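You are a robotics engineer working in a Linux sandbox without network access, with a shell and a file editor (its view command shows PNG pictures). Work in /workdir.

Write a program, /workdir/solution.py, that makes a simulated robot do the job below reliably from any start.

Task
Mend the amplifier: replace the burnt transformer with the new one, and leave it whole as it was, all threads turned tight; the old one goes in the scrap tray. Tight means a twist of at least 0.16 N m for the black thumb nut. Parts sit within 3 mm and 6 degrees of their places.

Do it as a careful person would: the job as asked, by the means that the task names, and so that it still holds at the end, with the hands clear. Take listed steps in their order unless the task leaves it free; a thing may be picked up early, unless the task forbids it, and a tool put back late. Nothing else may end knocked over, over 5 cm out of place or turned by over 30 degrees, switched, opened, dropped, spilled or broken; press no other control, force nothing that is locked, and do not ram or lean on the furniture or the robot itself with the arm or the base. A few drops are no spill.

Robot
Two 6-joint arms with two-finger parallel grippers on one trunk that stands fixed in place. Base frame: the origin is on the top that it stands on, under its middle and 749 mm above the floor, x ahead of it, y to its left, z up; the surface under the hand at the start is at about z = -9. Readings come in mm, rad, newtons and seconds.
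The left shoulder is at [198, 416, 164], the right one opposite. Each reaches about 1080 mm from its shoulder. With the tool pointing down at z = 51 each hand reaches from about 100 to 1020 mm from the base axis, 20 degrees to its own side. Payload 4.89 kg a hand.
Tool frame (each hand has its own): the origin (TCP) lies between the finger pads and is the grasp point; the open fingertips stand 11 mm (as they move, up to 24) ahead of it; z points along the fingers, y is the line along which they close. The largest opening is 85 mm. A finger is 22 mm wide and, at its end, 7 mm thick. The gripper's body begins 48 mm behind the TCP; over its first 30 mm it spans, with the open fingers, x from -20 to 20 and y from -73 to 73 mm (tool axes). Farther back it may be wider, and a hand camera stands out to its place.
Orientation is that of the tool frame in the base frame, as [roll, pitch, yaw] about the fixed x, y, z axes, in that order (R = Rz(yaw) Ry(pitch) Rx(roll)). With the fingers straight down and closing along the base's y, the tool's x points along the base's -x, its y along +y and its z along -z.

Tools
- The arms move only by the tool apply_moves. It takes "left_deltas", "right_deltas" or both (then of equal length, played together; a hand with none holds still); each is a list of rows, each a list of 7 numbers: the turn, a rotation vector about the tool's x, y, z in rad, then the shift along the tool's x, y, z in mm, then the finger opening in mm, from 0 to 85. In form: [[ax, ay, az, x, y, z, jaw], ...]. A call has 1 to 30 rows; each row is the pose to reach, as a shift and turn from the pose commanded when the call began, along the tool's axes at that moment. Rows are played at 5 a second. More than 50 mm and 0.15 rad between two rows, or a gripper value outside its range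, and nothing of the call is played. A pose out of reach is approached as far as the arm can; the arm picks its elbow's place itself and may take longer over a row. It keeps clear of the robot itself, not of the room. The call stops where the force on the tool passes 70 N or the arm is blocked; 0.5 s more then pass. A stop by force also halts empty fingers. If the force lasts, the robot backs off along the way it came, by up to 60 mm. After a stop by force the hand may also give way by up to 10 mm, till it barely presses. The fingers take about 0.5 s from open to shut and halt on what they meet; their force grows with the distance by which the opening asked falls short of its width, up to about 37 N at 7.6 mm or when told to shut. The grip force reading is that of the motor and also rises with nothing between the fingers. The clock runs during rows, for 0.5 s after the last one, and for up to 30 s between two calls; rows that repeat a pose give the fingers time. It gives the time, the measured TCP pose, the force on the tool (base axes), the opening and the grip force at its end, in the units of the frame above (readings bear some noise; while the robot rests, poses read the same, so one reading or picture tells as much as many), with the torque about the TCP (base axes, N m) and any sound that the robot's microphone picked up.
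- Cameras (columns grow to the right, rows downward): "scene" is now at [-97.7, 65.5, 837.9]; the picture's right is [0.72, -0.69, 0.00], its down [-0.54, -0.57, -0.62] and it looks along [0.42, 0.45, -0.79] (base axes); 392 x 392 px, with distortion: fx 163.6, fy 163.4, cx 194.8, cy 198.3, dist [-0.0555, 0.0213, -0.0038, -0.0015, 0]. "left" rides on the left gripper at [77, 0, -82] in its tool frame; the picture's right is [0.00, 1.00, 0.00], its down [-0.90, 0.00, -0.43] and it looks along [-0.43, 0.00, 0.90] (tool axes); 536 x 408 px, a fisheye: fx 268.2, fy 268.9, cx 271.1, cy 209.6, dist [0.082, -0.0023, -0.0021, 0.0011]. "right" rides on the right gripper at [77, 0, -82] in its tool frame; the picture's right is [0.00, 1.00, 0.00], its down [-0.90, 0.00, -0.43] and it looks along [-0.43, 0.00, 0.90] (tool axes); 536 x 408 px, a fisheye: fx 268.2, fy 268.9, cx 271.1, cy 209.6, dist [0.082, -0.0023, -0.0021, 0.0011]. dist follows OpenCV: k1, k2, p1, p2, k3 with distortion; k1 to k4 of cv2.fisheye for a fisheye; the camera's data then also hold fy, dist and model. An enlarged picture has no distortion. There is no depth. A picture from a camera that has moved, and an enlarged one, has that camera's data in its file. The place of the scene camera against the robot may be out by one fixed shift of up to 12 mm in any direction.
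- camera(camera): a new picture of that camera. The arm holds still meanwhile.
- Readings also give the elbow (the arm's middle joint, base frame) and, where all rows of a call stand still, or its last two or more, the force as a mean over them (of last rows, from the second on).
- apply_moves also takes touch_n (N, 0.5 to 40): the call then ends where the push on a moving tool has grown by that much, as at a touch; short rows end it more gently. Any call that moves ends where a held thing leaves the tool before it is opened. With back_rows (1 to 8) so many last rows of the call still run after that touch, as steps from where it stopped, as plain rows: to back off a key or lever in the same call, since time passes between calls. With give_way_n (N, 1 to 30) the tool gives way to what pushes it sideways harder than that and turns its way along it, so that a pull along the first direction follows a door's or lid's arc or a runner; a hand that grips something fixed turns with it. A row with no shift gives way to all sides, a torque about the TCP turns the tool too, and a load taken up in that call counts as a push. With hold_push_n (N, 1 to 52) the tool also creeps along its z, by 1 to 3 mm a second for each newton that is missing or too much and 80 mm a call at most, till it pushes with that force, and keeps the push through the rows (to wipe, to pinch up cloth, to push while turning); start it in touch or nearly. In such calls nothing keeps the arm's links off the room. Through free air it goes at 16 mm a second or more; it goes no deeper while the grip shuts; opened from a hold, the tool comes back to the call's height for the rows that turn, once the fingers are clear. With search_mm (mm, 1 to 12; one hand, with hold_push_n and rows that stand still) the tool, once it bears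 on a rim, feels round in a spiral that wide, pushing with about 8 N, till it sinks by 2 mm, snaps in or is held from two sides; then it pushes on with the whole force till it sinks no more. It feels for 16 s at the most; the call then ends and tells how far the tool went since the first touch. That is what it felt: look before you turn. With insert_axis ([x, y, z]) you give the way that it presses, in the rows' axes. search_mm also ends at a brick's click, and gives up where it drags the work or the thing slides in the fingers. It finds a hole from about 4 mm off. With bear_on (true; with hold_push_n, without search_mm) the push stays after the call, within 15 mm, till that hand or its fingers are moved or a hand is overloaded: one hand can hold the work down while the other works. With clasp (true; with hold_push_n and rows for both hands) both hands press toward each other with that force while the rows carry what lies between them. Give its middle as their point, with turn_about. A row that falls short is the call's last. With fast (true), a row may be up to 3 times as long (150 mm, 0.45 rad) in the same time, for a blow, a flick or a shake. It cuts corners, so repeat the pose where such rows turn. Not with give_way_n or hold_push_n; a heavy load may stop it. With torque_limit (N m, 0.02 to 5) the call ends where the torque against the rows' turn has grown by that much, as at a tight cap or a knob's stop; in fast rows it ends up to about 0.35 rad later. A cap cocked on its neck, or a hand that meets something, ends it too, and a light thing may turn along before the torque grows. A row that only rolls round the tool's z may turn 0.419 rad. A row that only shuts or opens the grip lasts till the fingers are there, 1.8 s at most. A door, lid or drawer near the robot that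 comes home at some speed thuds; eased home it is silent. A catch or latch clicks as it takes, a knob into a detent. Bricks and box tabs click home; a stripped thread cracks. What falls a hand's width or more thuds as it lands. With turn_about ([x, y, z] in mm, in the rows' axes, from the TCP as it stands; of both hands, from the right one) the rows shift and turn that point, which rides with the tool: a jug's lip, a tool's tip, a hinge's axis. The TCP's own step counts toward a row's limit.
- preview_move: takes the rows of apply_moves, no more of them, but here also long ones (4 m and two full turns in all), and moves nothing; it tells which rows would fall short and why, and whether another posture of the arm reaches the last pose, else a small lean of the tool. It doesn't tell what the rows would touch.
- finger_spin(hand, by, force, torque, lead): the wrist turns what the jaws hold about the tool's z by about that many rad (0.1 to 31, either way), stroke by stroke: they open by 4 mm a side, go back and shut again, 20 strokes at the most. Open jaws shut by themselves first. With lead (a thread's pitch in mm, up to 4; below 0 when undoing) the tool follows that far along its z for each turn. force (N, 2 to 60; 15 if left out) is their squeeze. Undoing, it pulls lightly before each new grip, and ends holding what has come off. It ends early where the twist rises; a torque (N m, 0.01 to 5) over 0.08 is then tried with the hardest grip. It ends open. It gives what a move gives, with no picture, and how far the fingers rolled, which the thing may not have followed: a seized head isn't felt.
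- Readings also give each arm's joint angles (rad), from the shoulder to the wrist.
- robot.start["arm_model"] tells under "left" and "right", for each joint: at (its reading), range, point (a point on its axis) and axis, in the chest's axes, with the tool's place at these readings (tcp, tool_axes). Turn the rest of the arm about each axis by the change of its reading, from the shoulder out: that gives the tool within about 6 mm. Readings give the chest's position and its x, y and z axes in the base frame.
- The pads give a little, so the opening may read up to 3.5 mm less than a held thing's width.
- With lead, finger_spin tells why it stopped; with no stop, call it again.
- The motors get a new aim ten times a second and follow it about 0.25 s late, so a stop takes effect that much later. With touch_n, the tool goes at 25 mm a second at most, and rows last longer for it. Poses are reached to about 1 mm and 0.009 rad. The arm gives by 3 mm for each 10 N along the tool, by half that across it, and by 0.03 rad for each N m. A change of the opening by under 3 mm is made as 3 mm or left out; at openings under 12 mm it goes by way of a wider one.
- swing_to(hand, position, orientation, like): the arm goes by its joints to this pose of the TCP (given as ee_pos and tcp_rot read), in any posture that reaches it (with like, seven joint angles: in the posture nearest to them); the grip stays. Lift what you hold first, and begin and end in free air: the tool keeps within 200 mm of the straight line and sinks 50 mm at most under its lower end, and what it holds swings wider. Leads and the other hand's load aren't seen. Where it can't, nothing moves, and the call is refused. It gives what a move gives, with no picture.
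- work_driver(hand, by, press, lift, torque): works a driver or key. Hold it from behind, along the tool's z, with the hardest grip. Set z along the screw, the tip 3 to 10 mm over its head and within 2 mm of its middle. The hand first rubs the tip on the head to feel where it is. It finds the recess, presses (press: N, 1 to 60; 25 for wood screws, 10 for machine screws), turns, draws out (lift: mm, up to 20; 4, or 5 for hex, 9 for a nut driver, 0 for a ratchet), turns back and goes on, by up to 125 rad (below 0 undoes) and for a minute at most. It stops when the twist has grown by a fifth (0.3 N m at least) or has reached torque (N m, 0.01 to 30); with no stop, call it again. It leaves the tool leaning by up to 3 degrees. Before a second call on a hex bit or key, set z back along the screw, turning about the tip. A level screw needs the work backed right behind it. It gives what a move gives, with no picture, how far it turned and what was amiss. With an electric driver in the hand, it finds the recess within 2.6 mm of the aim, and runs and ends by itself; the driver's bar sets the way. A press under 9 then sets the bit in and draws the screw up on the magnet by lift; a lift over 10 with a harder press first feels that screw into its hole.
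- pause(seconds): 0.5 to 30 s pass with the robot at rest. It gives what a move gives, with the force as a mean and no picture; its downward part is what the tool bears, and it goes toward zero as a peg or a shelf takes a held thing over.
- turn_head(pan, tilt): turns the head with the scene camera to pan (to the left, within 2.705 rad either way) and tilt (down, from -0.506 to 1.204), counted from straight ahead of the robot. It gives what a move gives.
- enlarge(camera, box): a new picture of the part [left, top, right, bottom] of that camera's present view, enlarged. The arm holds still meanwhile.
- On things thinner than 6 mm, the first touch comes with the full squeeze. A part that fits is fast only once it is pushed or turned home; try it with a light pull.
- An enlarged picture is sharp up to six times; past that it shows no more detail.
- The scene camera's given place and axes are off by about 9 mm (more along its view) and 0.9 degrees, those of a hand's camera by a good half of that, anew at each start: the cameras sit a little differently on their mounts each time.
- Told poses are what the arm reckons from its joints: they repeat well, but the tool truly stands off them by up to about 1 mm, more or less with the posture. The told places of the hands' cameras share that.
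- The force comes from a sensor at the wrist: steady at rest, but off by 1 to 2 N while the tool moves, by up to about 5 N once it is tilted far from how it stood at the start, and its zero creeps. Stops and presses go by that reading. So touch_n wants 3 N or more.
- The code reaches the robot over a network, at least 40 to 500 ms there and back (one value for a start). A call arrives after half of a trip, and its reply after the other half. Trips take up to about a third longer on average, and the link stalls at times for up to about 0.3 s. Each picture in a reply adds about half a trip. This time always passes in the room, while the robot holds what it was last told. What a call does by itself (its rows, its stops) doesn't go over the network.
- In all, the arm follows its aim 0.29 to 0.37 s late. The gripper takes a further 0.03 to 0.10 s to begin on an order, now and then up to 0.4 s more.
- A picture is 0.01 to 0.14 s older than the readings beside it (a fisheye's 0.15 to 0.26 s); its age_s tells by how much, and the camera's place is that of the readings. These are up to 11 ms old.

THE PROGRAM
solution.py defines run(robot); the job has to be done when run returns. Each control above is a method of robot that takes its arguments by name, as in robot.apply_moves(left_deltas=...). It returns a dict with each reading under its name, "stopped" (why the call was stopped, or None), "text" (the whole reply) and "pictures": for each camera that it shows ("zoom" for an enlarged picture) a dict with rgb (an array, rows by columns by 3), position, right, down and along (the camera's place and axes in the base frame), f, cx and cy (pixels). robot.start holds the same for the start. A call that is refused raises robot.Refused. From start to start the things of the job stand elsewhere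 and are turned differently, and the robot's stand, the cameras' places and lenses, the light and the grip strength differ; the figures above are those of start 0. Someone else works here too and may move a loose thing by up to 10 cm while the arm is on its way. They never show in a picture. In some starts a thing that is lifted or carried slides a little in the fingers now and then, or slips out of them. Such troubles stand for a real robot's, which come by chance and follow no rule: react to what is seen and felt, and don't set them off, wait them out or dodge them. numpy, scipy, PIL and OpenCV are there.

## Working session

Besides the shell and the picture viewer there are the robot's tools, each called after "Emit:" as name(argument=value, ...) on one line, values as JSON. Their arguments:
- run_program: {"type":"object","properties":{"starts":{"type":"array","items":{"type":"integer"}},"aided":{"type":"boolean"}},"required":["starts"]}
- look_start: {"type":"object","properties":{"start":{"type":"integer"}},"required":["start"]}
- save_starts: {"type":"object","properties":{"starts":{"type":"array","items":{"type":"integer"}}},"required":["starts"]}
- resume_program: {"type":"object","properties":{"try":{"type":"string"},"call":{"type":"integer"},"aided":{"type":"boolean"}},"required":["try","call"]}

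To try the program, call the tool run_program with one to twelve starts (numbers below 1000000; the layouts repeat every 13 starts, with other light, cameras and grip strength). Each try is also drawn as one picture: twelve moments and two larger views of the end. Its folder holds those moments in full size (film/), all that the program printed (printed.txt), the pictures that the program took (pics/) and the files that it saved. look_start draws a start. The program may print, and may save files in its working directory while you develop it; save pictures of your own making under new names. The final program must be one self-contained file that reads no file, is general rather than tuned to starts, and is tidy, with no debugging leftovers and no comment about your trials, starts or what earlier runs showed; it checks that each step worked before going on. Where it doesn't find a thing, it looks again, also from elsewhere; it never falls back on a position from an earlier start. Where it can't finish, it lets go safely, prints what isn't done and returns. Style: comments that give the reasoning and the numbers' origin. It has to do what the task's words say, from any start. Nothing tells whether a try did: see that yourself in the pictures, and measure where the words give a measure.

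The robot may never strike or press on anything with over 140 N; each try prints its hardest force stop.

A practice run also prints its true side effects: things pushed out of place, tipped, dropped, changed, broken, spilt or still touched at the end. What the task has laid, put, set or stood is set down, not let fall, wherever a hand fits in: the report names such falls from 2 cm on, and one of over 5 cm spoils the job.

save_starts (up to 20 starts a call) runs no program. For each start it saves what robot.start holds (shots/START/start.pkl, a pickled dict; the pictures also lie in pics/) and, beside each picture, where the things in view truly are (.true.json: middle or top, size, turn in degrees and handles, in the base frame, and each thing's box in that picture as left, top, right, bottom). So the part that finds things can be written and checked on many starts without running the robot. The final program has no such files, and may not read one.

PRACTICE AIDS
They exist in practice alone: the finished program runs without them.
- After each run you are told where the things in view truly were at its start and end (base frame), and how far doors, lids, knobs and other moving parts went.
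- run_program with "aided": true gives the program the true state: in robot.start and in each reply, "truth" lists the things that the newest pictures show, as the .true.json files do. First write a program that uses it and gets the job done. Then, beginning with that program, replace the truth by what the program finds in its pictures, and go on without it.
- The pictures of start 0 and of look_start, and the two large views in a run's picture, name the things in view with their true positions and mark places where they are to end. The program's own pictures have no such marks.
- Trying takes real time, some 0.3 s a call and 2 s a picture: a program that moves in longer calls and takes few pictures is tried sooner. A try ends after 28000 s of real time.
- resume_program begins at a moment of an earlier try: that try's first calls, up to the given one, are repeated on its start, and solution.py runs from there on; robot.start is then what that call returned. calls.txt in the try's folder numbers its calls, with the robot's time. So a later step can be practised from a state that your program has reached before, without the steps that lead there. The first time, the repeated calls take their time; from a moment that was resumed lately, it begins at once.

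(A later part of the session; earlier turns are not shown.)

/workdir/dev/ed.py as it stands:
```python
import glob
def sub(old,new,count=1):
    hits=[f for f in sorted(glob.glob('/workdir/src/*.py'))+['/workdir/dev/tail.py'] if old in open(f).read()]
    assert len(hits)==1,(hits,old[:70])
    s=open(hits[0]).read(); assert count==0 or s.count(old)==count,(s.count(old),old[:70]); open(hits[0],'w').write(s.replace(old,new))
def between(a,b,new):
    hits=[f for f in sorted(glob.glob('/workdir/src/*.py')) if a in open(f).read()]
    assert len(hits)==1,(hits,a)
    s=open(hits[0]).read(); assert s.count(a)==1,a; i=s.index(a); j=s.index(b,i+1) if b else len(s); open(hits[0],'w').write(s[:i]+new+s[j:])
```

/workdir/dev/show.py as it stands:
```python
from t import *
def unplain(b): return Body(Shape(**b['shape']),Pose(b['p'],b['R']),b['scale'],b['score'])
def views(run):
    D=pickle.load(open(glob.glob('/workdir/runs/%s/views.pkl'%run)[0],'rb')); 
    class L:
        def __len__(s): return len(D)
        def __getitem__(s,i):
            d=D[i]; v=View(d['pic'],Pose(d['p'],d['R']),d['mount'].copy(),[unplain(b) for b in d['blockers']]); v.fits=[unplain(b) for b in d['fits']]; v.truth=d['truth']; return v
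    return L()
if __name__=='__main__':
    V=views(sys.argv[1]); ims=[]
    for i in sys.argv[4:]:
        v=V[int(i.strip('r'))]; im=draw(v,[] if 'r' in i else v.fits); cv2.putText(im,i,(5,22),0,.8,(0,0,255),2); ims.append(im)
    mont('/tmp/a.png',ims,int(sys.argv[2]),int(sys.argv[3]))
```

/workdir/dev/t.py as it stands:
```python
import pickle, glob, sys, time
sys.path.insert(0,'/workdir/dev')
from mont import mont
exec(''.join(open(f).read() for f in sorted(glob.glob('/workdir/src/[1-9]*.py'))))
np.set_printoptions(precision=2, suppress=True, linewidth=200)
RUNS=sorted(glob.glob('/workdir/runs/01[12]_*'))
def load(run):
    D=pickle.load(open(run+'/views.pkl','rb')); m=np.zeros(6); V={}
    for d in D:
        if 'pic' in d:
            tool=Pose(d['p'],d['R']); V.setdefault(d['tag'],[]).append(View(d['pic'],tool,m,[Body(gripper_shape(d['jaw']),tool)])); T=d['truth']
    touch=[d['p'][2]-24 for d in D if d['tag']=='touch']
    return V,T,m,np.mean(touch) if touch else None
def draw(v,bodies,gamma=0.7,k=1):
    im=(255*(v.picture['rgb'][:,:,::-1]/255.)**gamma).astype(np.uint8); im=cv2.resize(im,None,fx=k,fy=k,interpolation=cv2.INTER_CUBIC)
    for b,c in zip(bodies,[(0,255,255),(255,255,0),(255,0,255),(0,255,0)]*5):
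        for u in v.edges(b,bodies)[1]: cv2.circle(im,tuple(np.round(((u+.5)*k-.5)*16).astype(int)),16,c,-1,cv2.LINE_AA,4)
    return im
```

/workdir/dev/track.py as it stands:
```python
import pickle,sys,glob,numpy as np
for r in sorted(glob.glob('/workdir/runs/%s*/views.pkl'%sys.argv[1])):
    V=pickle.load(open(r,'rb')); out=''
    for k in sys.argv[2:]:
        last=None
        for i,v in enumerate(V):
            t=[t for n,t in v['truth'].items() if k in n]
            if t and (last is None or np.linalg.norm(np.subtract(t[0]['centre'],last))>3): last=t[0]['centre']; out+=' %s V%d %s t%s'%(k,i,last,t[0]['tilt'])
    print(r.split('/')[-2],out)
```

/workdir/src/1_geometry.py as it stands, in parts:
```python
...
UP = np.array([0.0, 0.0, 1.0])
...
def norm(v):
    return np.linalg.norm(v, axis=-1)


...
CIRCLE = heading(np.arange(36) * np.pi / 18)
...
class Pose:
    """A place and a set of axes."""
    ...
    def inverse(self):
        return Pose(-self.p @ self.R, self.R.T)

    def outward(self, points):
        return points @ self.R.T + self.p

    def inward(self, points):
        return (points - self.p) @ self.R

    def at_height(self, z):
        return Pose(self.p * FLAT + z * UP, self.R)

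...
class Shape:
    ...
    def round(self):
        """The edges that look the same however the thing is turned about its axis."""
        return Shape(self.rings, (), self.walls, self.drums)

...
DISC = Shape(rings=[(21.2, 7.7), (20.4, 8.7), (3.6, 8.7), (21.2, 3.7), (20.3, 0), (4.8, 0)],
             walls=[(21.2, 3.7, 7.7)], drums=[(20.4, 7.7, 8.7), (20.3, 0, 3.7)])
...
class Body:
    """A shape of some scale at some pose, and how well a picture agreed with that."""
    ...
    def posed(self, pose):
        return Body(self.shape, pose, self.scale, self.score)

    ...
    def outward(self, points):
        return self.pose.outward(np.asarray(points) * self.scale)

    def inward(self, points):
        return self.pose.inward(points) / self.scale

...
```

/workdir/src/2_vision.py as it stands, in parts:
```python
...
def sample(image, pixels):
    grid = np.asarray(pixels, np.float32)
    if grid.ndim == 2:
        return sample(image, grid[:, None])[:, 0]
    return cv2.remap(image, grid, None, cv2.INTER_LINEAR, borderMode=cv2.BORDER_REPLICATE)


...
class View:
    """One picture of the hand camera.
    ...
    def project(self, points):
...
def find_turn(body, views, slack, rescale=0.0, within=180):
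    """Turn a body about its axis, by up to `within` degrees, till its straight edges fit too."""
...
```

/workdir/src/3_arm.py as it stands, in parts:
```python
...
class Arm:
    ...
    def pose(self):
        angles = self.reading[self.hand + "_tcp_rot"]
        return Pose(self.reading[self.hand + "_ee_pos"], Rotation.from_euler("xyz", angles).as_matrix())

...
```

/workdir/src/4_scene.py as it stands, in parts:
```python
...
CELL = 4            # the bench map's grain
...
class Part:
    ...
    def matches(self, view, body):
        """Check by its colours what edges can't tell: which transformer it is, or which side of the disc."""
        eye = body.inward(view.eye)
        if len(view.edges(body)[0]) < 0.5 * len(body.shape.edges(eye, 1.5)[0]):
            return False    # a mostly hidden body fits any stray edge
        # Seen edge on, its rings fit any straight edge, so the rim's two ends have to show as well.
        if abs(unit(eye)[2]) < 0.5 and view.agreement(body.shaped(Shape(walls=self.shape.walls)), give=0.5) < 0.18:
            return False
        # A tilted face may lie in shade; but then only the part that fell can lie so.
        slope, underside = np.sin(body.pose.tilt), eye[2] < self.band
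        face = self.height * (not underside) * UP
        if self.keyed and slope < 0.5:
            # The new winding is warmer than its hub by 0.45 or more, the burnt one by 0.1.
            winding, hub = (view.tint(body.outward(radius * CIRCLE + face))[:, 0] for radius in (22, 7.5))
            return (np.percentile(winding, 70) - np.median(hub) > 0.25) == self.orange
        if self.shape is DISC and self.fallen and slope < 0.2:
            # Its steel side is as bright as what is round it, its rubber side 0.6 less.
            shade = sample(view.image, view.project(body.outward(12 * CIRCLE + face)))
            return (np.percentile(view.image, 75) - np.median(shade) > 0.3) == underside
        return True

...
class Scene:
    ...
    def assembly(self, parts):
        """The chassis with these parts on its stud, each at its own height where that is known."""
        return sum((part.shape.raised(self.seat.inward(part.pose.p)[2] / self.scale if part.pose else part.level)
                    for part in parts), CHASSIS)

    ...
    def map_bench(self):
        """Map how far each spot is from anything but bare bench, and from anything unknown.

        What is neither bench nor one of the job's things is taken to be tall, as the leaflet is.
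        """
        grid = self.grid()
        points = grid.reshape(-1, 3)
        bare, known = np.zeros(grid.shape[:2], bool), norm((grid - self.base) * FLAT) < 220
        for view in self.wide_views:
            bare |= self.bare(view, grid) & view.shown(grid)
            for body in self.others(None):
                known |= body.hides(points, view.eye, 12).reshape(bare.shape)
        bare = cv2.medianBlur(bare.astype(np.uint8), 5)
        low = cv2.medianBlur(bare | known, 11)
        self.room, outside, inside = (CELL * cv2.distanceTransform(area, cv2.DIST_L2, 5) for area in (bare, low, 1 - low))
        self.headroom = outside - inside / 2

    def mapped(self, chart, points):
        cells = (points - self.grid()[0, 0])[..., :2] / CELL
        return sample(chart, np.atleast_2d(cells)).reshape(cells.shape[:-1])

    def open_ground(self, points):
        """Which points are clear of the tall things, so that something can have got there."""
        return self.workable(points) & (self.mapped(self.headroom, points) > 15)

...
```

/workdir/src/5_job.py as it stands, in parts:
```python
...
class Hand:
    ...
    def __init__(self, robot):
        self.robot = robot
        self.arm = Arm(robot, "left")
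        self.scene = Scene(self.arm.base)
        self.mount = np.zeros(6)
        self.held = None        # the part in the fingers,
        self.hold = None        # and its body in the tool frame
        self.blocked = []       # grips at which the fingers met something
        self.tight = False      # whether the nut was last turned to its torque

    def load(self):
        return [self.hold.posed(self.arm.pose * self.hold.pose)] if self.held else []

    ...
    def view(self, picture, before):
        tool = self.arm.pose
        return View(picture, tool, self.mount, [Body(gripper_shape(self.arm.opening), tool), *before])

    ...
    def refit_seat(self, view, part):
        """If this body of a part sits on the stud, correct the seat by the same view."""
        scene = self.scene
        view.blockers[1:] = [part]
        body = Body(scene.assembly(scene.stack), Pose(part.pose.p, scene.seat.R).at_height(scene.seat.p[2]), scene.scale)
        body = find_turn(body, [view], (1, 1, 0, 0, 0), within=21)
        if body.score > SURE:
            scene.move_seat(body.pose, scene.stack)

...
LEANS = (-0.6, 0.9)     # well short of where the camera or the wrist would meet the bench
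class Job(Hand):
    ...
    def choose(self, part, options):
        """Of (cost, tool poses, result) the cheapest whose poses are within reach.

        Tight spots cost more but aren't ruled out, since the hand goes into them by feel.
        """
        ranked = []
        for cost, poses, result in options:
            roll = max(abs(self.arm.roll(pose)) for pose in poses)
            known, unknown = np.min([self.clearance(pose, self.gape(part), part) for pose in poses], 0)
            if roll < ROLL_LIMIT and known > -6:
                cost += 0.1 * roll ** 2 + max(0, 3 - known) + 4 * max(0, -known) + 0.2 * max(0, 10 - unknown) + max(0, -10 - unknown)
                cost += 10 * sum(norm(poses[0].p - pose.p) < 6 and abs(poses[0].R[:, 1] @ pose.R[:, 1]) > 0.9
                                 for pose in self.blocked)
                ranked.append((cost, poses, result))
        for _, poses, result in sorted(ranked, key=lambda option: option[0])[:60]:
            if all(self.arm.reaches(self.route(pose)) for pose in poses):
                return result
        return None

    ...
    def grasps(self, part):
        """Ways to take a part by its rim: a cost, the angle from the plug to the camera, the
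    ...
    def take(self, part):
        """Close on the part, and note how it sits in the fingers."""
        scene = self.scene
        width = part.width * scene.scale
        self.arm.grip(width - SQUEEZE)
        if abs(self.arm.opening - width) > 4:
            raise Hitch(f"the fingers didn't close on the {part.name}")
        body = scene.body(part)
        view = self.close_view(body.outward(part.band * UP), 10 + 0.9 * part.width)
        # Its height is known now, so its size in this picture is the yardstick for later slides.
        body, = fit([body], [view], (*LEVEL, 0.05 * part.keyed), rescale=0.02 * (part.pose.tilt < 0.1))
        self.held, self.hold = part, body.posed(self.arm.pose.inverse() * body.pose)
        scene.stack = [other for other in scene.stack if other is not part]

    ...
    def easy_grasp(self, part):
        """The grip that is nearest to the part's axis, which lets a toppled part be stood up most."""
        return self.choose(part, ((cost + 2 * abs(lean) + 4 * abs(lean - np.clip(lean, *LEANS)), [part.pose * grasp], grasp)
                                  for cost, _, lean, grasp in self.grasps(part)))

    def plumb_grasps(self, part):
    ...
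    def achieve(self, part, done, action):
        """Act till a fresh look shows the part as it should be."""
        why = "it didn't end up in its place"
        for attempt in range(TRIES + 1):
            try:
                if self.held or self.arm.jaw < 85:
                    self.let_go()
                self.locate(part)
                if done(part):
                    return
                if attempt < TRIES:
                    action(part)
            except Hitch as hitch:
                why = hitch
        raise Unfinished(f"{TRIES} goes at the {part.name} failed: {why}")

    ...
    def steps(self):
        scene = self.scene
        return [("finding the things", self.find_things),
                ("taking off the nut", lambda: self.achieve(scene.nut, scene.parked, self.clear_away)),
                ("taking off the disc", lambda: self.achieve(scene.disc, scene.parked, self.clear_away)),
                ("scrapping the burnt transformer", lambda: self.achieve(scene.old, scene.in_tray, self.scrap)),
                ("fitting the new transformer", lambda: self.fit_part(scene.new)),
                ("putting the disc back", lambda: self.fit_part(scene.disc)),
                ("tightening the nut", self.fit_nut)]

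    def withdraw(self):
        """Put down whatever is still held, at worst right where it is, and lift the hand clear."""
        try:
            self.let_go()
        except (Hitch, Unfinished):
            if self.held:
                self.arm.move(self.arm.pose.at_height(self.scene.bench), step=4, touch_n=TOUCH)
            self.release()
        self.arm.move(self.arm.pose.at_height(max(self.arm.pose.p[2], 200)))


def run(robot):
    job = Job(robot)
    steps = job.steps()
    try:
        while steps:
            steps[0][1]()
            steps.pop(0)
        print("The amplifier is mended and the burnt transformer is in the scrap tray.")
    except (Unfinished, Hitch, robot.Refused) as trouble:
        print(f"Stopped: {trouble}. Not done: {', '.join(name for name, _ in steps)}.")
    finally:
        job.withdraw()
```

Emit:
run_program(starts=[143,144,145,146,147,148,149,150,151,152,153,154], aided=true)

```text
start 143: the program ran to its end; ended at 767 s after 389 calls; force stops 0; side effects: none; picture: runs/031_start143/film.png
truly, at the start (base frame, mm): amplifier chassis middle [290.0, 542.0, 17.0], turned -123.0 degrees; new transformer middle [226.0, 273.0, 5.0], turned 106.0 degrees; clamp disc middle [326.0, 582.0, 32.0], turned -123.0 degrees; black thumb nut middle [326.0, 582.0, 44.0], turned 154.0 degrees; burnt transformer middle [320.0, 573.0, 14.0], turned -123.0 degrees; scrap tray top [343.0, 117.0, -5.0], turned 105.0 degrees; scrap tray middle [343.0, 117.0, 3.0], turned -75.0 degrees; amplifier leaflet middle [572.0, 341.0, 116.0], turned -80.0 degrees
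truly, at the end (base frame, mm): amplifier chassis middle [290.0, 542.0, 17.0], turned -123.0 degrees; new transformer middle [320.0, 573.0, 14.0], turned -123.0 degrees; clamp disc middle [326.0, 583.0, 32.0], turned -116.0 degrees; black thumb nut middle [326.0, 582.0, 43.0], turned 113.0 degrees; burnt transformer middle [341.0, 120.0, 9.0], turned 150.0 degrees; scrap tray top [343.0, 117.0, -5.0], turned 105.0 degrees; amplifier leaflet middle [572.0, 341.0, 116.0], turned -80.0 degrees; dimmer switch middle [334.0, -481.0, 20.0], turned -75.0 degrees
The amplifier is mended and the burnt transformer is in the scrap tray.

start 144: the program ran to its end; ended at 868 s after 396 calls; force stops 0; side effects: none; picture: runs/031_start144/film.png
truly, at the start (base frame, mm): amplifier chassis middle [527.0, 436.0, 22.0], turned -116.0 degrees; new transformer middle [425.0, 289.0, 10.0], turned 139.0 degrees; clamp disc middle [556.0, 478.0, 36.0], turned -116.0 degrees; black thumb nut middle [556.0, 478.0, 47.0], turned -116.0 degrees; burnt transformer middle [552.0, 469.0, 19.0], turned -116.0 degrees; scrap tray top [206.0, 94.0, 1.0], turned 62.0 degrees; amplifier leaflet middle [583.0, 80.0, 127.0], turned -132.0 degrees; scrap tray middle [206.0, 94.0, 10.0], turned -118.0 degrees
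truly, at the end (base frame, mm): amplifier chassis middle [526.0, 437.0, 22.0], turned -116.0 degrees; new transformer middle [551.0, 470.0, 19.0], turned -116.0 degrees; clamp disc middle [555.0, 479.0, 36.0], turned -109.0 degrees; black thumb nut middle [555.0, 479.0, 47.0], turned -177.0 degrees; burnt transformer middle [203.0, 96.0, 14.0], turned 136.0 degrees; scrap tray top [206.0, 94.0, 1.0], turned 62.0 degrees; amplifier leaflet middle [583.0, 80.0, 127.0], turned -132.0 degrees
The amplifier is mended and the burnt transformer is in the scrap tray.

start 145: the program ran to its end; ended at 829 s after 440 calls; force stops 0; side effects: none; picture: runs/031_start145/film.png
truly, at the start (base frame, mm): amplifier chassis middle [286.0, 495.0, 23.0], turned -72.0 degrees; new transformer middle [179.0, 273.0, 11.0], turned 28.0 degrees; clamp disc middle [277.0, 548.0, 39.0], turned -72.0 degrees; black thumb nut middle [277.0, 548.0, 50.0], turned -72.0 degrees; burnt transformer middle [281.0, 537.0, 21.0], turned -72.0 degrees; scrap tray top [169.0, 104.0, 1.0], turned 90.0 degrees; amplifier leaflet middle [552.0, 371.0, 129.0], turned -93.0 degrees; scrap tray middle [169.0, 104.0, 9.0], turned -90.0 degrees
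truly, at the end (base frame, mm): amplifier chassis middle [284.0, 494.0, 23.0], turned -71.0 degrees; new transformer middle [278.0, 537.0, 21.0], turned -71.0 degrees; clamp disc middle [274.0, 548.0, 38.0], turned -56.0 degrees; black thumb nut middle [275.0, 547.0, 50.0], turned 139.0 degrees; burnt transformer middle [168.0, 106.0, 15.0], turned 135.0 degrees; scrap tray top [169.0, 104.0, 1.0], turned 90.0 degrees; amplifier leaflet middle [552.0, 371.0, 129.0], turned -93.0 degrees; dimmer switch middle [242.0, -465.0, 26.0], turned -80.0 degrees; blue battery middle [242.0, -540.0, 15.0], turned -84.0 degrees
The amplifier is mended and the burnt transformer is in the scrap tray.

start 146: the program ran to its end; ended at 870 s after 434 calls; force stops 0; side effects: none; picture: runs/031_start146/film.png
truly, at the start (base frame, mm): amplifier chassis middle [202.0, 623.0, 25.0], turned -84.0 degrees; new transformer middle [454.0, 556.0, 12.0], turned 124.0 degrees; clamp disc middle [205.0, 680.0, 41.0], turned -84.0 degrees; black thumb nut middle [205.0, 680.0, 54.0], turned 29.0 degrees; burnt transformer middle [206.0, 668.0, 22.0], turned -84.0 degrees; scrap tray top [152.0, 202.0, 2.0], turned 96.0 degrees; amplifier leaflet middle [614.0, 334.0, 127.0], turned -96.0 degrees
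truly, at the end (base frame, mm): amplifier chassis middle [201.0, 623.0, 25.0], turned -84.0 degrees; new transformer middle [206.0, 669.0, 22.0], turned -84.0 degrees; clamp disc middle [204.0, 680.0, 41.0], turned -95.0 degrees; black thumb nut middle [204.0, 680.0, 53.0], turned -48.0 degrees; burnt transformer middle [152.0, 205.0, 16.0], turned 150.0 degrees; scrap tray top [152.0, 202.0, 2.0], turned 96.0 degrees; dimmer switch middle [251.0, -394.0, 26.0], turned -85.0 degrees; blue battery middle [245.0, -469.0, 15.0], turned -89.0 degrees; lantern deck middle [366.0, -514.0, 17.0], turned -80.0 degrees; blue battery middle [239.0, -539.0, 15.0], turned 77.0 degrees
The amplifier is mended and the burnt transformer is in the scrap tray.
leaflet not seen at end

start 147: the program ran to its end; ended at 889 s after 365 calls; force stops 0; side effects: none; picture: runs/031_start147/film.png
truly, at the start (base frame, mm): amplifier chassis middle [475.0, 475.0, 24.0], turned -139.0 degrees; new transformer middle [397.0, 250.0, 11.0], turned -98.0 degrees; clamp disc middle [522.0, 504.0, 39.0], turned -139.0 degrees; black thumb nut middle [522.0, 504.0, 50.0], turned -139.0 degrees; burnt transformer middle [513.0, 497.0, 21.0], turned -139.0 degrees; scrap tray top [287.0, 124.0, 1.0], turned 37.0 degrees; amplifier leaflet middle [589.0, 164.0, 123.0], turned -134.0 degrees; scrap tray middle [287.0, 124.0, 9.0], turned -143.0 degrees
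truly, at the end (base frame, mm): amplifier chassis middle [475.0, 475.0, 24.0], turned -139.0 degrees; new transformer middle [513.0, 497.0, 21.0], turned -139.0 degrees; clamp disc middle [522.0, 504.0, 39.0], turned -130.0 degrees; black thumb nut middle [522.0, 504.0, 50.0], turned -86.0 degrees; burnt transformer middle [287.0, 128.0, 15.0], turned 150.0 degrees; scrap tray top [287.0, 124.0, 1.0], turned 37.0 degrees; amplifier leaflet middle [589.0, 164.0, 123.0], turned -134.0 degrees
The amplifier is mended and the burnt transformer is in the scrap tray.

start 148: the program ran to its end; ended at 940 s after 486 calls; force stops 0; side effects: none; picture: runs/031_start148/film.png
truly, at the start (base frame, mm): amplifier chassis middle [458.0, 522.0, 25.0], turned -87.0 degrees; new transformer middle [229.0, 356.0, 12.0], turned -88.0 degrees; clamp disc middle [464.0, 579.0, 41.0], turned -87.0 degrees; black thumb nut middle [464.0, 579.0, 54.0], turned 94.0 degrees; burnt transformer middle [465.0, 568.0, 22.0], turned -87.0 degrees; scrap tray top [282.0, 122.0, 2.0], turned -135.0 degrees; amplifier leaflet middle [591.0, 167.0, 127.0], turned -134.0 degrees; scrap tray middle [282.0, 122.0, 10.0], turned 45.0 degrees
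truly, at the end (base frame, mm): amplifier chassis middle [457.0, 523.0, 25.0], turned -86.0 degrees; new transformer middle [463.0, 569.0, 22.0], turned -86.0 degrees; clamp disc middle [461.0, 581.0, 41.0], turned -140.0 degrees; black thumb nut middle [462.0, 581.0, 53.0], turned 16.0 degrees; burnt transformer middle [282.0, 126.0, 16.0], turned 150.0 degrees; scrap tray top [282.0, 122.0, 2.0], turned -135.0 degrees; amplifier leaflet middle [591.0, 167.0, 127.0], turned -134.0 degrees
The amplifier is mended and the burnt transformer is in the scrap tray.

start 149: the program ran to its end; ended at 771 s after 383 calls; force stops 0; side effects: none; picture: runs/031_start149/film.png
truly, at the start (base frame, mm): amplifier chassis middle [293.0, 590.0, 18.0], turned -145.0 degrees; new transformer middle [286.0, 331.0, 5.0], turned 111.0 degrees; clamp disc middle [342.0, 615.0, 33.0], turned -145.0 degrees; black thumb nut middle [342.0, 615.0, 45.0], turned 13.0 degrees; burnt transformer middle [333.0, 608.0, 15.0], turned -145.0 degrees; scrap tray top [258.0, 160.0, -5.0], turned 88.0 degrees; amplifier leaflet middle [562.0, 297.0, 119.0], turned -84.0 degrees; scrap tray middle [258.0, 160.0, 4.0], turned -92.0 degrees
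truly, at the end (base frame, mm): amplifier chassis middle [293.0, 590.0, 18.0], turned -145.0 degrees; new transformer middle [334.0, 607.0, 15.0], turned -146.0 degrees; clamp disc middle [343.0, 613.0, 33.0], turned -139.0 degrees; black thumb nut middle [343.0, 613.0, 44.0], turned -135.0 degrees; burnt transformer middle [256.0, 164.0, 9.0], turned 149.0 degrees; scrap tray top [258.0, 160.0, -5.0], turned 88.0 degrees; dimmer switch middle [206.0, -442.0, 17.0], turned -86.0 degrees; amplifier leaflet middle [562.0, 297.0, 119.0], turned -84.0 degrees; blue battery middle [198.0, -517.0, 8.0], turned -90.0 degrees
The amplifier is mended and the burnt transformer is in the scrap tray.

start 150: the program ran to its end; ended at 786 s after 364 calls; force stops 0; side effects: none; picture: runs/031_start150/film.png
truly, at the start (base frame, mm): amplifier chassis middle [484.0, 511.0, 25.0], turned 163.0 degrees; new transformer middle [383.0, 280.0, 12.0], turned -46.0 degrees; clamp disc middle [536.0, 486.0, 42.0], turned 163.0 degrees; black thumb nut middle [536.0, 486.0, 55.0], turned 24.0 degrees; burnt transformer middle [525.0, 489.0, 23.0], turned 163.0 degrees; scrap tray top [246.0, 80.0, 2.0], turned 24.0 degrees; amplifier leaflet middle [641.0, 166.0, 123.0], turned -137.0 degrees; scrap tray middle [246.0, 80.0, 10.0], turned -156.0 degrees
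truly, at the end (base frame, mm): amplifier chassis middle [484.0, 511.0, 25.0], turned 163.0 degrees; new transformer middle [524.0, 489.0, 23.0], turned 163.0 degrees; clamp disc middle [536.0, 485.0, 42.0], turned 159.0 degrees; black thumb nut middle [536.0, 486.0, 54.0], turned -75.0 degrees; burnt transformer middle [243.0, 82.0, 16.0], turned 135.0 degrees; scrap tray top [246.0, 80.0, 2.0], turned 24.0 degrees; amplifier leaflet middle [641.0, 166.0, 123.0], turned -137.0 degrees
The amplifier is mended and the burnt transformer is in the scrap tray.

start 151: the program ran to its end; ended at 1121 s after 645 calls; force stops 0; side effects: none; picture: runs/031_start151/film.png
truly, at the start (base frame, mm): amplifier chassis middle [195.0, 685.0, 22.0], turned -34.0 degrees; new transformer middle [225.0, 444.0, 9.0], turned -74.0 degrees; clamp disc middle [153.0, 723.0, 38.0], turned -34.0 degrees; black thumb nut middle [153.0, 723.0, 51.0], turned 157.0 degrees; burnt transformer middle [163.0, 717.0, 19.0], turned -34.0 degrees; scrap tray top [279.0, 284.0, -1.0], turned 96.0 degrees; scrap tray middle [279.0, 284.0, 7.0], turned -84.0 degrees
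truly, at the end (base frame, mm): amplifier chassis middle [194.0, 683.0, 22.0], turned -33.0 degrees; new transformer middle [162.0, 715.0, 19.0], turned -33.0 degrees; clamp disc middle [152.0, 721.0, 38.0], turned -32.0 degrees; black thumb nut middle [152.0, 721.0, 50.0], turned 120.0 degrees; burnt transformer middle [279.0, 283.0, 13.0], turned 180.0 degrees; scrap tray top [279.0, 284.0, -1.0], turned 96.0 degrees; dimmer switch middle [261.0, -388.0, 21.0], turned -81.0 degrees; blue battery middle [260.0, -463.0, 12.0], turned -85.0 degrees; lantern deck middle [384.0, -500.0, 11.0], turned -76.0 degrees; blue battery middle [259.0, -533.0, 12.0], turned 81.0 degrees
The amplifier is mended and the burnt transformer is in the scrap tray.
leaflet not seen at end

start 152: the program ran to its end; ended at 826 s after 455 calls; force stops 0; side effects: none; picture: runs/031_start152/film.png
truly, at the start (base frame, mm): amplifier chassis middle [236.0, 675.0, 20.0], turned -138.0 degrees; new transformer middle [235.0, 473.0, 8.0], turned -23.0 degrees; clamp disc middle [279.0, 703.0, 34.0], turned -138.0 degrees; black thumb nut middle [279.0, 703.0, 45.0], turned -138.0 degrees; burnt transformer middle [271.0, 696.0, 17.0], turned -138.0 degrees; scrap tray top [255.0, 270.0, -1.0], turned 94.0 degrees; lantern deck middle [281.0, -490.0, 13.0], turned -81.0 degrees; dimmer switch middle [169.0, -367.0, 23.0], turned -86.0 degrees
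truly, at the end (base frame, mm): amplifier chassis middle [237.0, 674.0, 20.0], turned -138.0 degrees; new transformer middle [273.0, 696.0, 17.0], turned -139.0 degrees; clamp disc middle [281.0, 703.0, 34.0], turned -130.0 degrees; black thumb nut middle [280.0, 702.0, 45.0], turned 146.0 degrees; burnt transformer middle [254.0, 271.0, 12.0], turned 180.0 degrees; scrap tray top [255.0, 270.0, -1.0], turned 94.0 degrees; dimmer switch middle [169.0, -367.0, 23.0], turned -86.0 degrees; blue battery middle [161.0, -442.0, 12.0], turned -90.0 degrees; lantern deck middle [281.0, -490.0, 13.0], turned -81.0 degrees; amplifier leaflet middle [497.0, 342.0, 123.0], turned -85.0 degrees; blue battery middle [153.0, -511.0, 12.0], turned 76.0 degrees
The amplifier is mended and the burnt transformer is in the scrap tray.

start 153: the program ran to its end; ended at 709 s after 370 calls; force stops 0; side effects: none; picture: runs/031_start153/film.png
truly, at the start (base frame, mm): amplifier chassis middle [463.0, 462.0, 22.0], turned -96.0 degrees; new transformer middle [239.0, 350.0, 9.0], turned -179.0 degrees; clamp disc middle [478.0, 517.0, 38.0], turned -96.0 degrees; black thumb nut middle [478.0, 517.0, 51.0], turned -25.0 degrees; burnt transformer middle [477.0, 505.0, 19.0], turned -96.0 degrees; scrap tray top [212.0, 72.0, -2.0], turned 18.0 degrees; amplifier leaflet middle [620.0, 153.0, 134.0], turned -127.0 degrees; scrap tray middle [212.0, 72.0, 6.0], turned -162.0 degrees
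truly, at the end (base frame, mm): amplifier chassis middle [462.0, 462.0, 22.0], turned -95.0 degrees; new transformer middle [475.0, 506.0, 19.0], turned -95.0 degrees; clamp disc middle [476.0, 518.0, 38.0], turned -88.0 degrees; black thumb nut middle [476.0, 517.0, 49.0], turned 153.0 degrees; burnt transformer middle [210.0, 73.0, 13.0], turned 135.0 degrees; scrap tray top [212.0, 72.0, -2.0], turned 18.0 degrees; amplifier leaflet middle [620.0, 153.0, 134.0], turned -127.0 degrees
The amplifier is mended and the burnt transformer is in the scrap tray.

start 154: the program ran to its end; ended at 833 s after 434 calls; force stops 0; side effects: none; picture: runs/031_start154/film.png
truly, at the start (base frame, mm): amplifier chassis middle [243.0, 598.0, 22.0], turned -36.0 degrees; new transformer middle [301.0, 396.0, 10.0], turned -11.0 degrees; clamp disc middle [206.0, 635.0, 37.0], turned -36.0 degrees; black thumb nut middle [206.0, 635.0, 48.0], turned -36.0 degrees; burnt transformer middle [215.0, 629.0, 20.0], turned -36.0 degrees; scrap tray top [125.0, 244.0, 1.0], turned -153.0 degrees; amplifier leaflet middle [527.0, 431.0, 120.0], turned -92.0 degrees
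truly, at the end (base frame, mm): amplifier chassis middle [242.0, 597.0, 22.0], turned -35.0 degrees; new transformer middle [213.0, 627.0, 20.0], turned -36.0 degrees; clamp disc middle [205.0, 632.0, 37.0], turned -13.0 degrees; black thumb nut middle [205.0, 633.0, 48.0], turned -22.0 degrees; burnt transformer middle [124.0, 241.0, 14.0], turned -165.0 degrees; scrap tray top [125.0, 244.0, 1.0], turned -153.0 degrees; amplifier leaflet middle [527.0, 431.0, 120.0], turned -92.0 degrees; dimmer switch middle [254.0, -525.0, 26.0], turned -78.0 degrees; scrap tray middle [125.0, 244.0, 9.0], turned 27.0 degrees
The amplifier is mended and the burnt transformer is in the scrap tray.
```

```bash
cd /workdir && ./hs 031 | sed 's/?chassis ?new //' | cut -c8-330; grep -h 'finger_spin' runs/031_*/log.txt | grep -oE 'stopped: [a-z ,]+|heard: [a-z ]+' | sort | uniq -c; grep -h 'heard' runs/031_*/log.txt | cut -c1-100 | head; grep -h END runs/031_*/log.txt | awk '{printf $4" "}'; cp -r src /tmp/src_031
```

```text
start143: C.thumb C.clamp S B.new B.clamp B.thumb T 
start144: C.thumb C.clamp S B.new B.clamp B.thumb T 
start145: C.thumb C.clamp S B.new C.new B.new B.clamp B.thumb T 
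start146: C.thumb C.clamp [clamp disc slipped] C.clamp S B.new B.clamp B.thumb T 
start147: C.thumb C.clamp S B.new B.clamp B.thumb T 
start148: C.thumb C.clamp S B.new C.new B.new B.clamp ?thumb B.thumb T 
start149: C.thumb C.clamp S B.new B.clamp B.thumb T 
start150: C.thumb C.clamp S B.new B.clamp B.thumb T 
start151: C.thumb C.clamp S [burnt transformer slipped] ?chassis ?burnt S [burnt transformer slipped] ?burnt S [burnt transformer slipped] S B.new C.new B.new B.clamp B.thumb T 
start152: C.thumb C.clamp S B.new C.new B.new B.clamp B.thumb T 
start153: C.thumb C.clamp S B.new B.clamp B.thumb T 
start154: C.thumb C.clamp S B.new C.new B.new B.clamp B.thumb T 
     12 stopped: it has come off its thread and is still held 
     12 stopped: the twist at the wrist rose to the torque asked for 
49 55 53 62 53 64 50 52 93 57 51 52 
```

```bash
cd /workdir && ./lg 031_start151 165 | sed -n '/> scrap/,/> build_in/p' | grep -E 'take|left the|slipped|locate|FOUND|find_chassis' | head -24; ./lg 031_start146 165 | grep -B3 -A6 slipped | grep -E 'take|left the|locate'
```

```text
 389.9 < take [-7.7 0.2 23.2 y0.1 t155.0] s1.060 q0.81 w/s 55.61
 394.2 ~ R8 the held thing left the tool (232.60 653.00 93.80) (1.40 0.00 -0.10) 50.10
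 396.4 !! Hitch the burnt transformer slipped out of the fingers
 409.4 > find_chassis . [152.69 722.44 4.73]
 476.6 < locate_chassis False [152.7 722.4 4.7 y-33.7 t0.0]
 508.6 FOUND burnt [194.4 681.8 13.9 y-48.4 t3.3] TRUE [201.0, 674.0, 29.0] y-48.0 t3 z[12.0, 46.0] seatxy [ 67.07 -13.52]
 508.6 < locate [194.4 681.8 13.9 y-48.4 t3.3] TRUE [201.0, 674.0, 29.0] y-48.0 t3 z[12.0, 46.0]
 538.5 < take [-7.4 0.1 21.5 y-0.2 t154.9] s1.061 q0.78 w/s 55.61
 542.6 ~ R12 the held thing left the tool (332.00 495.10 91.20) (1.40 0.80 0.70) 50.10
 545.6 !! Hitch the burnt transformer slipped out of the fingers
 561.5 < locate_chassis True [152.7 722.4 4.7 y-33.7 t0.0]
 594.1 FOUND burnt [309.3 541.8 -5.4 y-104.1 t0.0] TRUE [306.0, 531.0, 9.0] y-104.0 t0 z[-5.0, 23.0] seatxy [233.72 -74.36]
 594.1 < locate [309.3 541.8 -5.4 y-104.1 t0.0] TRUE [306.0, 531.0, 9.0] y-104.0 t0 z[-5.0, 23.0]
 621.5 < take [-7.5 0.1 23.6 y0.1 t154.9] s1.060 q0.89 w/s 55.61
 621.5 ~ R7 the held thing left the tool (309.70 544.60 50.00) (2.10 0.80 0.20) 50.10
 623.6 !! Hitch the burnt transformer slipped out of the fingers
 634.3 < locate [309.1 539.7 -5.3 y-104.1 t0.0] TRUE [306.0, 529.0, 9.0] y-104.0 t0 z[-5.0, 23.0]
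 660.6 < take [-7.5 0.3 23.4 y-0.0 t154.9] s1.059 q0.90 w/s 55.61
 690.8 < locate [290.6 283.2 -0.9 y-179.9 t0.0] TRUE [279.0, 283.0, 13.0] y180.0 t0 z[-1.0, 27.0]
 701.0 < locate [222.0 455.8 -4.8 y-74.1 t0.0] TRUE [225.0, 444.0, 9.0] y-74.0 t0 z[-5.0, 23.0]
 375.4 < take [-0.3 0.2 22.2 y0.0 t179.8] s1.059 q0.80 w/s 41.05
 375.4 ~ R5 the held thing left the tool (205.10 679.90 79.10) (0.10 0.40 -0.60) 33.10
 387.4 < locate [205.2 680.2 37.3 y-0.0 t0.0] TRUE [205.0, 680.0, 41.0] y-84.0 t0 z[37.0, 46.0]
```

```bash
cd /workdir && ./py dev/track.py '01' leaflet tray 2>&1 | awk '{n=gsub(/leaflet/,"L"); m=gsub(/tray/,"T"); if (n>1||m>1) print}' | cut -c1-250; ./py dev/track.py '031' leaflet tray 2>&1 | awk '{n=gsub(/leaflet/,"L"); m=gsub(/tray/,"T"); if (n>1||m>1) print}' | cut -c1-250; ./py - <<'E'
from ed import *
sub('''        self.held, self.hold = part, body.posed(self.arm.pose.inverse() * body.pose)
''','''        self.held, self.hold, self.blocked = part, body.posed(self.arm.pose.inverse() * body.pose), []
''')
sub("# grips at which the fingers met something","# grips at which the fingers met something, since the last one that took")
sub(" and known > -6:"," and known > -12:")
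sub('''        self.room, outside, inside = (CELL * cv2.distanceTransform(area, cv2.DIST_L2, 5) for area in (bare, low, 1 - low))
        self.headroom = outside - inside / 2
''','''        self.room, outside, inside = (CELL * cv2.distanceTransform(area, cv2.DIST_L2, 5)
                                      for area in (bare, low, 1 - low))
        self.headroom = outside - inside / 2    # over the leaflet's foot there is still room, as it slopes back
''')
sub('''        body = Body(scene.assembly(scene.stack), Pose(part.pose.p, scene.seat.R).at_height(scene.seat.p[2]), scene.scale)
        body = find_turn(body, [view], (1, 1, 0, 0, 0), within=21)
''','''        seat = Pose(part.pose.p, scene.seat.R).at_height(scene.seat.p[2])
        body = find_turn(Body(scene.assembly(scene.stack), seat, scene.scale), [view], (1, 1, 0, 0, 0), within=21)
''')
sub('''                cost += 0.1 * roll ** 2 + max(0, 3 - known) + 4 * max(0, -known) + 0.2 * max(0, 10 - unknown) + max(0, -10 - unknown)
''','''                cost += 0.1 * roll ** 2 + max(0, 3 - known) + 4 * max(0, -known)
                cost += 0.2 * max(0, 10 - unknown) + max(0, -10 - unknown)
''')
sub('''        return self.choose(part, ((cost + 2 * abs(lean) + 4 * abs(lean - np.clip(lean, *LEANS)), [part.pose * grasp], grasp)
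                                  for cost, _, lean, grasp in self.grasps(part)))
''','''        options = ((cost + 2 * abs(lean) + 4 * abs(lean - np.clip(lean, *LEANS)), [part.pose * grasp], grasp)
                   for cost, _, lean, grasp in self.grasps(part))
        return self.choose(part, options)
''')
sub('''            except Hitch as hitch:
                why = hitch
''','''            except self.mishaps as mishap:
                why = mishap
''')
sub('''        self.mount = np.zeros(6)
        self.held = None''','''        # A refused call, or a fit to a picture that shows too little, may also go better at the next go.
        self.mishaps = (Hitch, robot.Refused, ValueError, cv2.error)
        self.mount = np.zeros(6)
        self.held = None''')
sub("        except (Hitch, Unfinished):\n            if self.held:","        except (Unfinished, *self.mishaps):\n            if self.held:")
sub("    except (Unfinished, Hitch, robot.Refused) as trouble:","    except (Unfinished, *job.mishaps) as trouble:")
sub('''                ("tightening the nut", self.fit_nut)]''','''                ("tightening the nut", self.fit_nut),
                ("a last look at the tray", lambda: self.achieve(scene.old, scene.in_tray, self.scrap))]''')
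E
./build inject; ./py dev/lint.py
```

```text
1816 solution.py
undefined names {}
undefined attrs {}
unused defs ['run']
unused globals []
long lines []
```

Emit:
run_program(starts=[155,156,157,158], aided=true)

```text
start 155: the program ran to its end; ended at 1544 s after 975 calls; force stops 0; side effects: none; picture: runs/032_start155/film.png
truly, at the start (base frame, mm): amplifier chassis middle [310.0, 690.0, 16.0], turned -96.0 degrees; new transformer middle [302.0, 469.0, 4.0], turned -47.0 degrees; clamp disc middle [324.0, 741.0, 31.0], turned -96.0 degrees; black thumb nut middle [324.0, 741.0, 43.0], turned -74.0 degrees; burnt transformer middle [322.0, 730.0, 14.0], turned -96.0 degrees; scrap tray top [225.0, 199.0, -5.0], turned 90.0 degrees; scrap tray middle [225.0, 199.0, 3.0], turned -90.0 degrees
truly, at the end (base frame, mm): amplifier chassis middle [311.0, 685.0, 16.0], turned -97.0 degrees; new transformer middle [325.0, 724.0, 14.0], turned -97.0 degrees; clamp disc middle [326.0, 735.0, 31.0], turned 120.0 degrees; black thumb nut middle [325.0, 736.0, 42.0], turned -48.0 degrees; burnt transformer middle [227.0, 201.0, 8.0], turned -60.0 degrees; scrap tray top [225.0, 199.0, -5.0], turned 90.0 degrees; scrap tray middle [225.0, 199.0, 3.0], turned -90.0 degrees; dimmer switch middle [316.0, -378.0, 17.0], turned -77.0 degrees; blue battery middle [320.0, -453.0, 8.0], turned -81.0 degrees; blue battery middle [325.0, -523.0, 8.0], turned 85.0 degrees; lantern deck middle [447.0, -480.0, 9.0], turned -72.0 degrees
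The amplifier is mended and the burnt transformer is in the scrap tray.

start 156: the program ran to its end; ended at 1402 s after 721 calls; force stops 0; side effects: none; picture: runs/032_start156/film.png
truly, at the start (base frame, mm): amplifier chassis middle [290.0, 542.0, 17.0], turned -123.0 degrees; new transformer middle [226.0, 273.0, 5.0], turned 106.0 degrees; clamp disc middle [326.0, 582.0, 32.0], turned -123.0 degrees; black thumb nut middle [326.0, 582.0, 44.0], turned 154.0 degrees; burnt transformer middle [320.0, 573.0, 14.0], turned -123.0 degrees; scrap tray top [343.0, 117.0, -5.0], turned 105.0 degrees; scrap tray middle [343.0, 117.0, 3.0], turned -75.0 degrees; amplifier leaflet middle [572.0, 341.0, 116.0], turned -80.0 degrees
truly, at the end (base frame, mm): amplifier chassis middle [290.0, 542.0, 17.0], turned -122.0 degrees; new transformer middle [319.0, 573.0, 14.0], turned -122.0 degrees; clamp disc middle [325.0, 583.0, 32.0], turned 162.0 degrees; black thumb nut middle [325.0, 583.0, 43.0], turned 113.0 degrees; burnt transformer middle [342.0, 122.0, 9.0], turned 150.0 degrees; scrap tray top [343.0, 117.0, -5.0], turned 105.0 degrees; scrap tray middle [343.0, 117.0, 3.0], turned -75.0 degrees; amplifier leaflet middle [572.0, 341.0, 116.0], turned -80.0 degrees; dimmer switch middle [334.0, -481.0, 20.0], turned -75.0 degrees
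The amplifier is mended and the burnt transformer is in the scrap tray.

start 157: the program ran to its end; ended at 182 s after 123 calls; force stops 0; side effects: none; picture: runs/032_start157/film.png
truly, at the start (base frame, mm): amplifier chassis middle [527.0, 436.0, 22.0], turned -116.0 degrees; new transformer middle [425.0, 289.0, 10.0], turned 139.0 degrees; clamp disc middle [556.0, 478.0, 36.0], turned -116.0 degrees; black thumb nut middle [556.0, 478.0, 47.0], turned -116.0 degrees; burnt transformer middle [552.0, 468.0, 19.0], turned -116.0 degrees; scrap tray top [206.0, 94.0, 1.0], turned 62.0 degrees; amplifier leaflet middle [583.0, 80.0, 127.0], turned -132.0 degrees; scrap tray middle [206.0, 94.0, 10.0], turned -118.0 degrees
truly, at the end (base frame, mm): amplifier chassis middle [527.0, 436.0, 22.0], turned -116.0 degrees; new transformer middle [424.0, 209.0, 10.0], turned 140.0 degrees; clamp disc middle [556.0, 478.0, 36.0], turned -116.0 degrees; black thumb nut middle [556.0, 478.0, 47.0], turned -116.0 degrees; burnt transformer middle [552.0, 468.0, 19.0], turned -116.0 degrees; scrap tray top [206.0, 94.0, 1.0], turned 62.0 degrees
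Stopped: I can't find the new transformer. Not done: finding the things, taking off the nut, taking off the disc, scrapping the burnt transformer, fitting the new transformer, putting the disc back, tightening the nut, a last look at the tray.

start 158: the program ran to its end; ended at 2041 s after 1031 calls; force stops 0; side effects: none; picture: runs/032_start158/film.png
truly, at the start (base frame, mm): amplifier chassis middle [286.0, 495.0, 23.0], turned -72.0 degrees; new transformer middle [179.0, 273.0, 11.0], turned 28.0 degrees; clamp disc middle [277.0, 548.0, 39.0], turned -72.0 degrees; black thumb nut middle [277.0, 548.0, 50.0], turned -72.0 degrees; burnt transformer middle [281.0, 537.0, 21.0], turned -72.0 degrees; scrap tray top [169.0, 104.0, 1.0], turned 90.0 degrees
truly, at the end (base frame, mm): amplifier chassis middle [284.0, 494.0, 23.0], turned -71.0 degrees; new transformer middle [278.0, 537.0, 21.0], turned -71.0 degrees; clamp disc middle [274.0, 548.0, 38.0], turned -7.0 degrees; black thumb nut middle [275.0, 547.0, 50.0], turned 104.0 degrees; burnt transformer middle [168.0, 106.0, 15.0], turned 180.0 degrees; scrap tray top [169.0, 104.0, 1.0], turned 90.0 degrees; scrap tray middle [169.0, 104.0, 9.0], turned -90.0 degrees; dimmer switch middle [242.0, -465.0, 26.0], turned -80.0 degrees; blue battery middle [242.0, -540.0, 15.0], turned -84.0 degrees
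The amplifier is mended and the burnt transformer is in the scrap tray.
```

```bash
cd /workdir && ./lg 032_start157 130 | tail -n +4 | head -24; ./py dev/track.py 032_start157 new; ./py dev/show.py 032_start157 3 380 18 19 20
```

```text
 82.3 ~ R12 TOUCH (556.50 477.60 77.60) (-0.40 -0.60 0.90) 0.00
 94.0 > find_part new
 98.1 recognise V12 [433.7 281.0 -1.8 y0.0 t0.4] s0.962 q0.95
 102.8 recognise V13 [433.4 281.4 -2.5 y0.0 t0.2] s0.962 q0.86
 106.7 triang (V13 V14) [433.3 281.3 -2.5 y138.6 t0.0] s0.962 q0.44
 112.4 recognise V15 [479.3 37.4 7.9 y0.1 t5.7] s0.962 q0.24
 115.8 recognise V16 [618.0 222.4 4.0 y0.1 t4.9] s0.962 q0.30
 136.1 recognise V22 [432.3 201.0 -1.4 y0.0 t0.2] s0.962 q0.94
 139.9 recognise V23 [554.0 479.0 0.1 y-0.1 t5.8] s0.962 q0.64
 144.3 recognise V24 [617.5 221.7 4.5 y0.1 t4.6] s0.962 q0.30
 147.3 recognise V25 [540.9 63.9 1.1 y0.0 t0.8] s0.962 q0.24
 169.4 recognise V31 [432.2 200.8 -1.6 y-0.0 t0.2] s0.962 q0.94
 172.4 recognise V32 [483.8 32.4 -0.8 y0.1 t4.5] s0.962 q0.23
 175.2 recognise V33 [543.0 55.5 -12.6 y0.0 t3.0] s0.962 q0.23
 179.3 recognise V34 [553.8 484.5 -2.1 y0.1 t5.1] s0.962 q0.56
 179.3 !! Unfinished I can't find the new transformer
 179.3 FOUND new None TRUE [424.0, 209.0, 10.0] y140.0 t0 z[-3.0, 23.0] seatxy [299.54 -0.41]
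 179.3 > withdraw
 179.3 > let_go
 182.2 END cpu 33 views 35
032_start157  new V0 [425.0, 289.0, 10.0] t0 new V14 [424.0, 209.0, 10.0] t0
```

View /tmp/a.png

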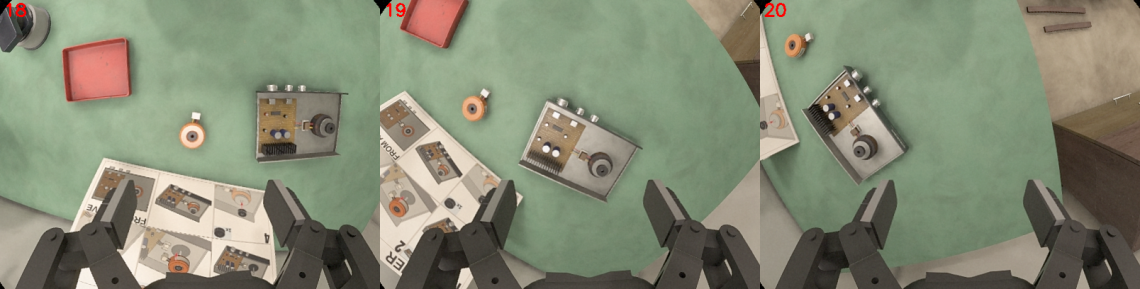

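```bash
cd /workdir && cat > dev/col2.py <<'E'
from show import *
rows=[]
for r in sorted(glob.glob('/workdir/runs/0[123]*/views.pkl')):
    run=r.split('/')[-2]
    if int(run[:3])<17 or int(run[:3]) in (21,25,26,27): continue
    D=pickle.load(open(r,'rb'))
    for i,d in enumerate(D):
        if len(d['fits'])!=1 or d['fits'][0]['score']<0.6: continue
        b=unplain(d['fits'][0])
        if not len(b.shape.rings) or abs(b.shape.rings[0][0]-27.9)>.1 or abs(np.sin(b.pose.tilt))>0.5: continue
        T=d['truth']; who=[k for k in ('new','burnt') if k+' transformer' in T and norm((np.array(T[k+' transformer']['centre'])-b.pose.p)[:2])<16]
        if len(who)!=1 or (who[0]=='burnt' and norm((np.array(T['clamp disc']['centre'])-b.pose.p)[:2])<8): continue
        v=View(d['pic'],Pose(d['p'],d['R']),d['mount'].copy(),[])
        rgb=cv2.GaussianBlur(v.picture['rgb'].astype(np.float32),(0,0),1.2); z=27.1*(b.inward(v.eye)[2]>13)
        rows.append((run,i,who[0],[sample(rgb,v.project(b.outward(rad*CIRCLE+abs(z-dz)*UP))) for rad,dz in ((22,0),(7.5,0),(26,2))]))
pickle.dump(rows,open('/tmp/col.pkl','wb')); print(len(rows))
E
./py dev/col2.py; ./py - <<'E'
import pickle,numpy as np
R=pickle.load(open('/tmp/col.pkl','rb'))
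def m(x,a,b,k,q=70):
    L=[np.log(y+8) for y in x]; return np.percentile(L[k][:,a]-L[k][:,b],q)-np.median(L[1][:,a]-L[1][:,b])
F={'rg22':lambda x:m(x,0,1,0),'rb22':lambda x:m(x,0,2,0),'rg26':lambda x:m(x,0,1,2),'rb26':lambda x:m(x,0,2,2),'rb26med':lambda x:m(x,0,2,2,50),'bright':lambda x:np.log((np.median(x[2][:,0])+8)/(np.median(x[1][:,0])+8))}
for n,f in F.items():
    a=sorted(round(float(f(r[3])),2) for r in R if r[2]=='new'); b=sorted(round(float(f(r[3])),2) for r in R if r[2]=='burnt')
    print(n,a[:8],'|',b[-6:])
print([(r[1],np.median(r[3][0],0).round(),np.median(r[3][1],0).round(),np.median(r[3][2],0).round()) for r in R if r[0]=='032_start157' and r[1]==22])
E
```

```text
704
rg22 [0.24, 0.25, 0.27, 0.33, 0.37, 0.38, 0.38, 0.39] | [0.07, 0.07, 0.07, 0.07, 0.07, 0.08]
rb22 [0.39, 0.39, 0.41, 0.52, 0.64, 0.68, 0.71, 0.71] | [0.12, 0.12, 0.12, 0.13, 0.13, 0.14]
rg26 [0.4, 0.43, 0.44, 0.44, 0.44, 0.45, 0.45, 0.45] | [0.19, 0.19, 0.2, 0.21, 0.21, 0.23]
rb26 [0.84, 0.85, 0.87, 0.93, 0.93, 0.94, 0.96, 0.96] | [0.24, 0.25, 0.26, 0.28, 0.29, 0.3]
rb26med [0.53, 0.67, 0.77, 0.78, 0.79, 0.79, 0.8, 0.81] | [0.16, 0.16, 0.16, 0.17, 0.17, 0.17]
bright [0.14, 0.31, 0.37, 0.37, 0.5, 0.52, 0.58, 0.59] | [0.21, 0.25, 0.25, 0.27, 0.3, 0.42]
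[(22, array([214., 167., 151.], dtype=float32), array([81., 77., 78.], dtype=float32), array([170.,  97.,  51.], dtype=float32))]
```

```bash
cd /workdir && ./py - <<'E'
from ed import *
between('''            # The new winding is warmer than its hub by 0.45''','''        if self.shape is DISC and self.fallen''','''            # Red against blue, the new winding is 0.8 or more up on its hub, the burnt one 0.3 at most.
            # That is read on its shoulder, since the flat top may glare.
            shoulder, hub = (sample(view.image, view.project(body.outward(ring))) @ [1, 0, -1]
                             for ring in (26 * CIRCLE + abs(face - 2 * UP), 7.5 * CIRCLE + face))
            return (np.percentile(shoulder, 70) - np.median(hub) > 0.5) == self.orange
''')
sub("(self.mapped(self.headroom, points) > 15)","(self.mapped(self.headroom, points) > 8)")
import pickle,numpy as np
R=pickle.load(open('/tmp/col.pkl','rb'))
f=lambda x:np.percentile(np.log(x[2]+20)@[1,0,-1],70)-np.median(np.log(x[1]+20)@[1,0,-1])
print(min(f(r[3]) for r in R if r[2]=='new'),max(f(r[3]) for r in R if r[2]=='burnt'))
E
./build
```

```text
0.7025665044784546 0.25203442573547363
1818 solution.py
```

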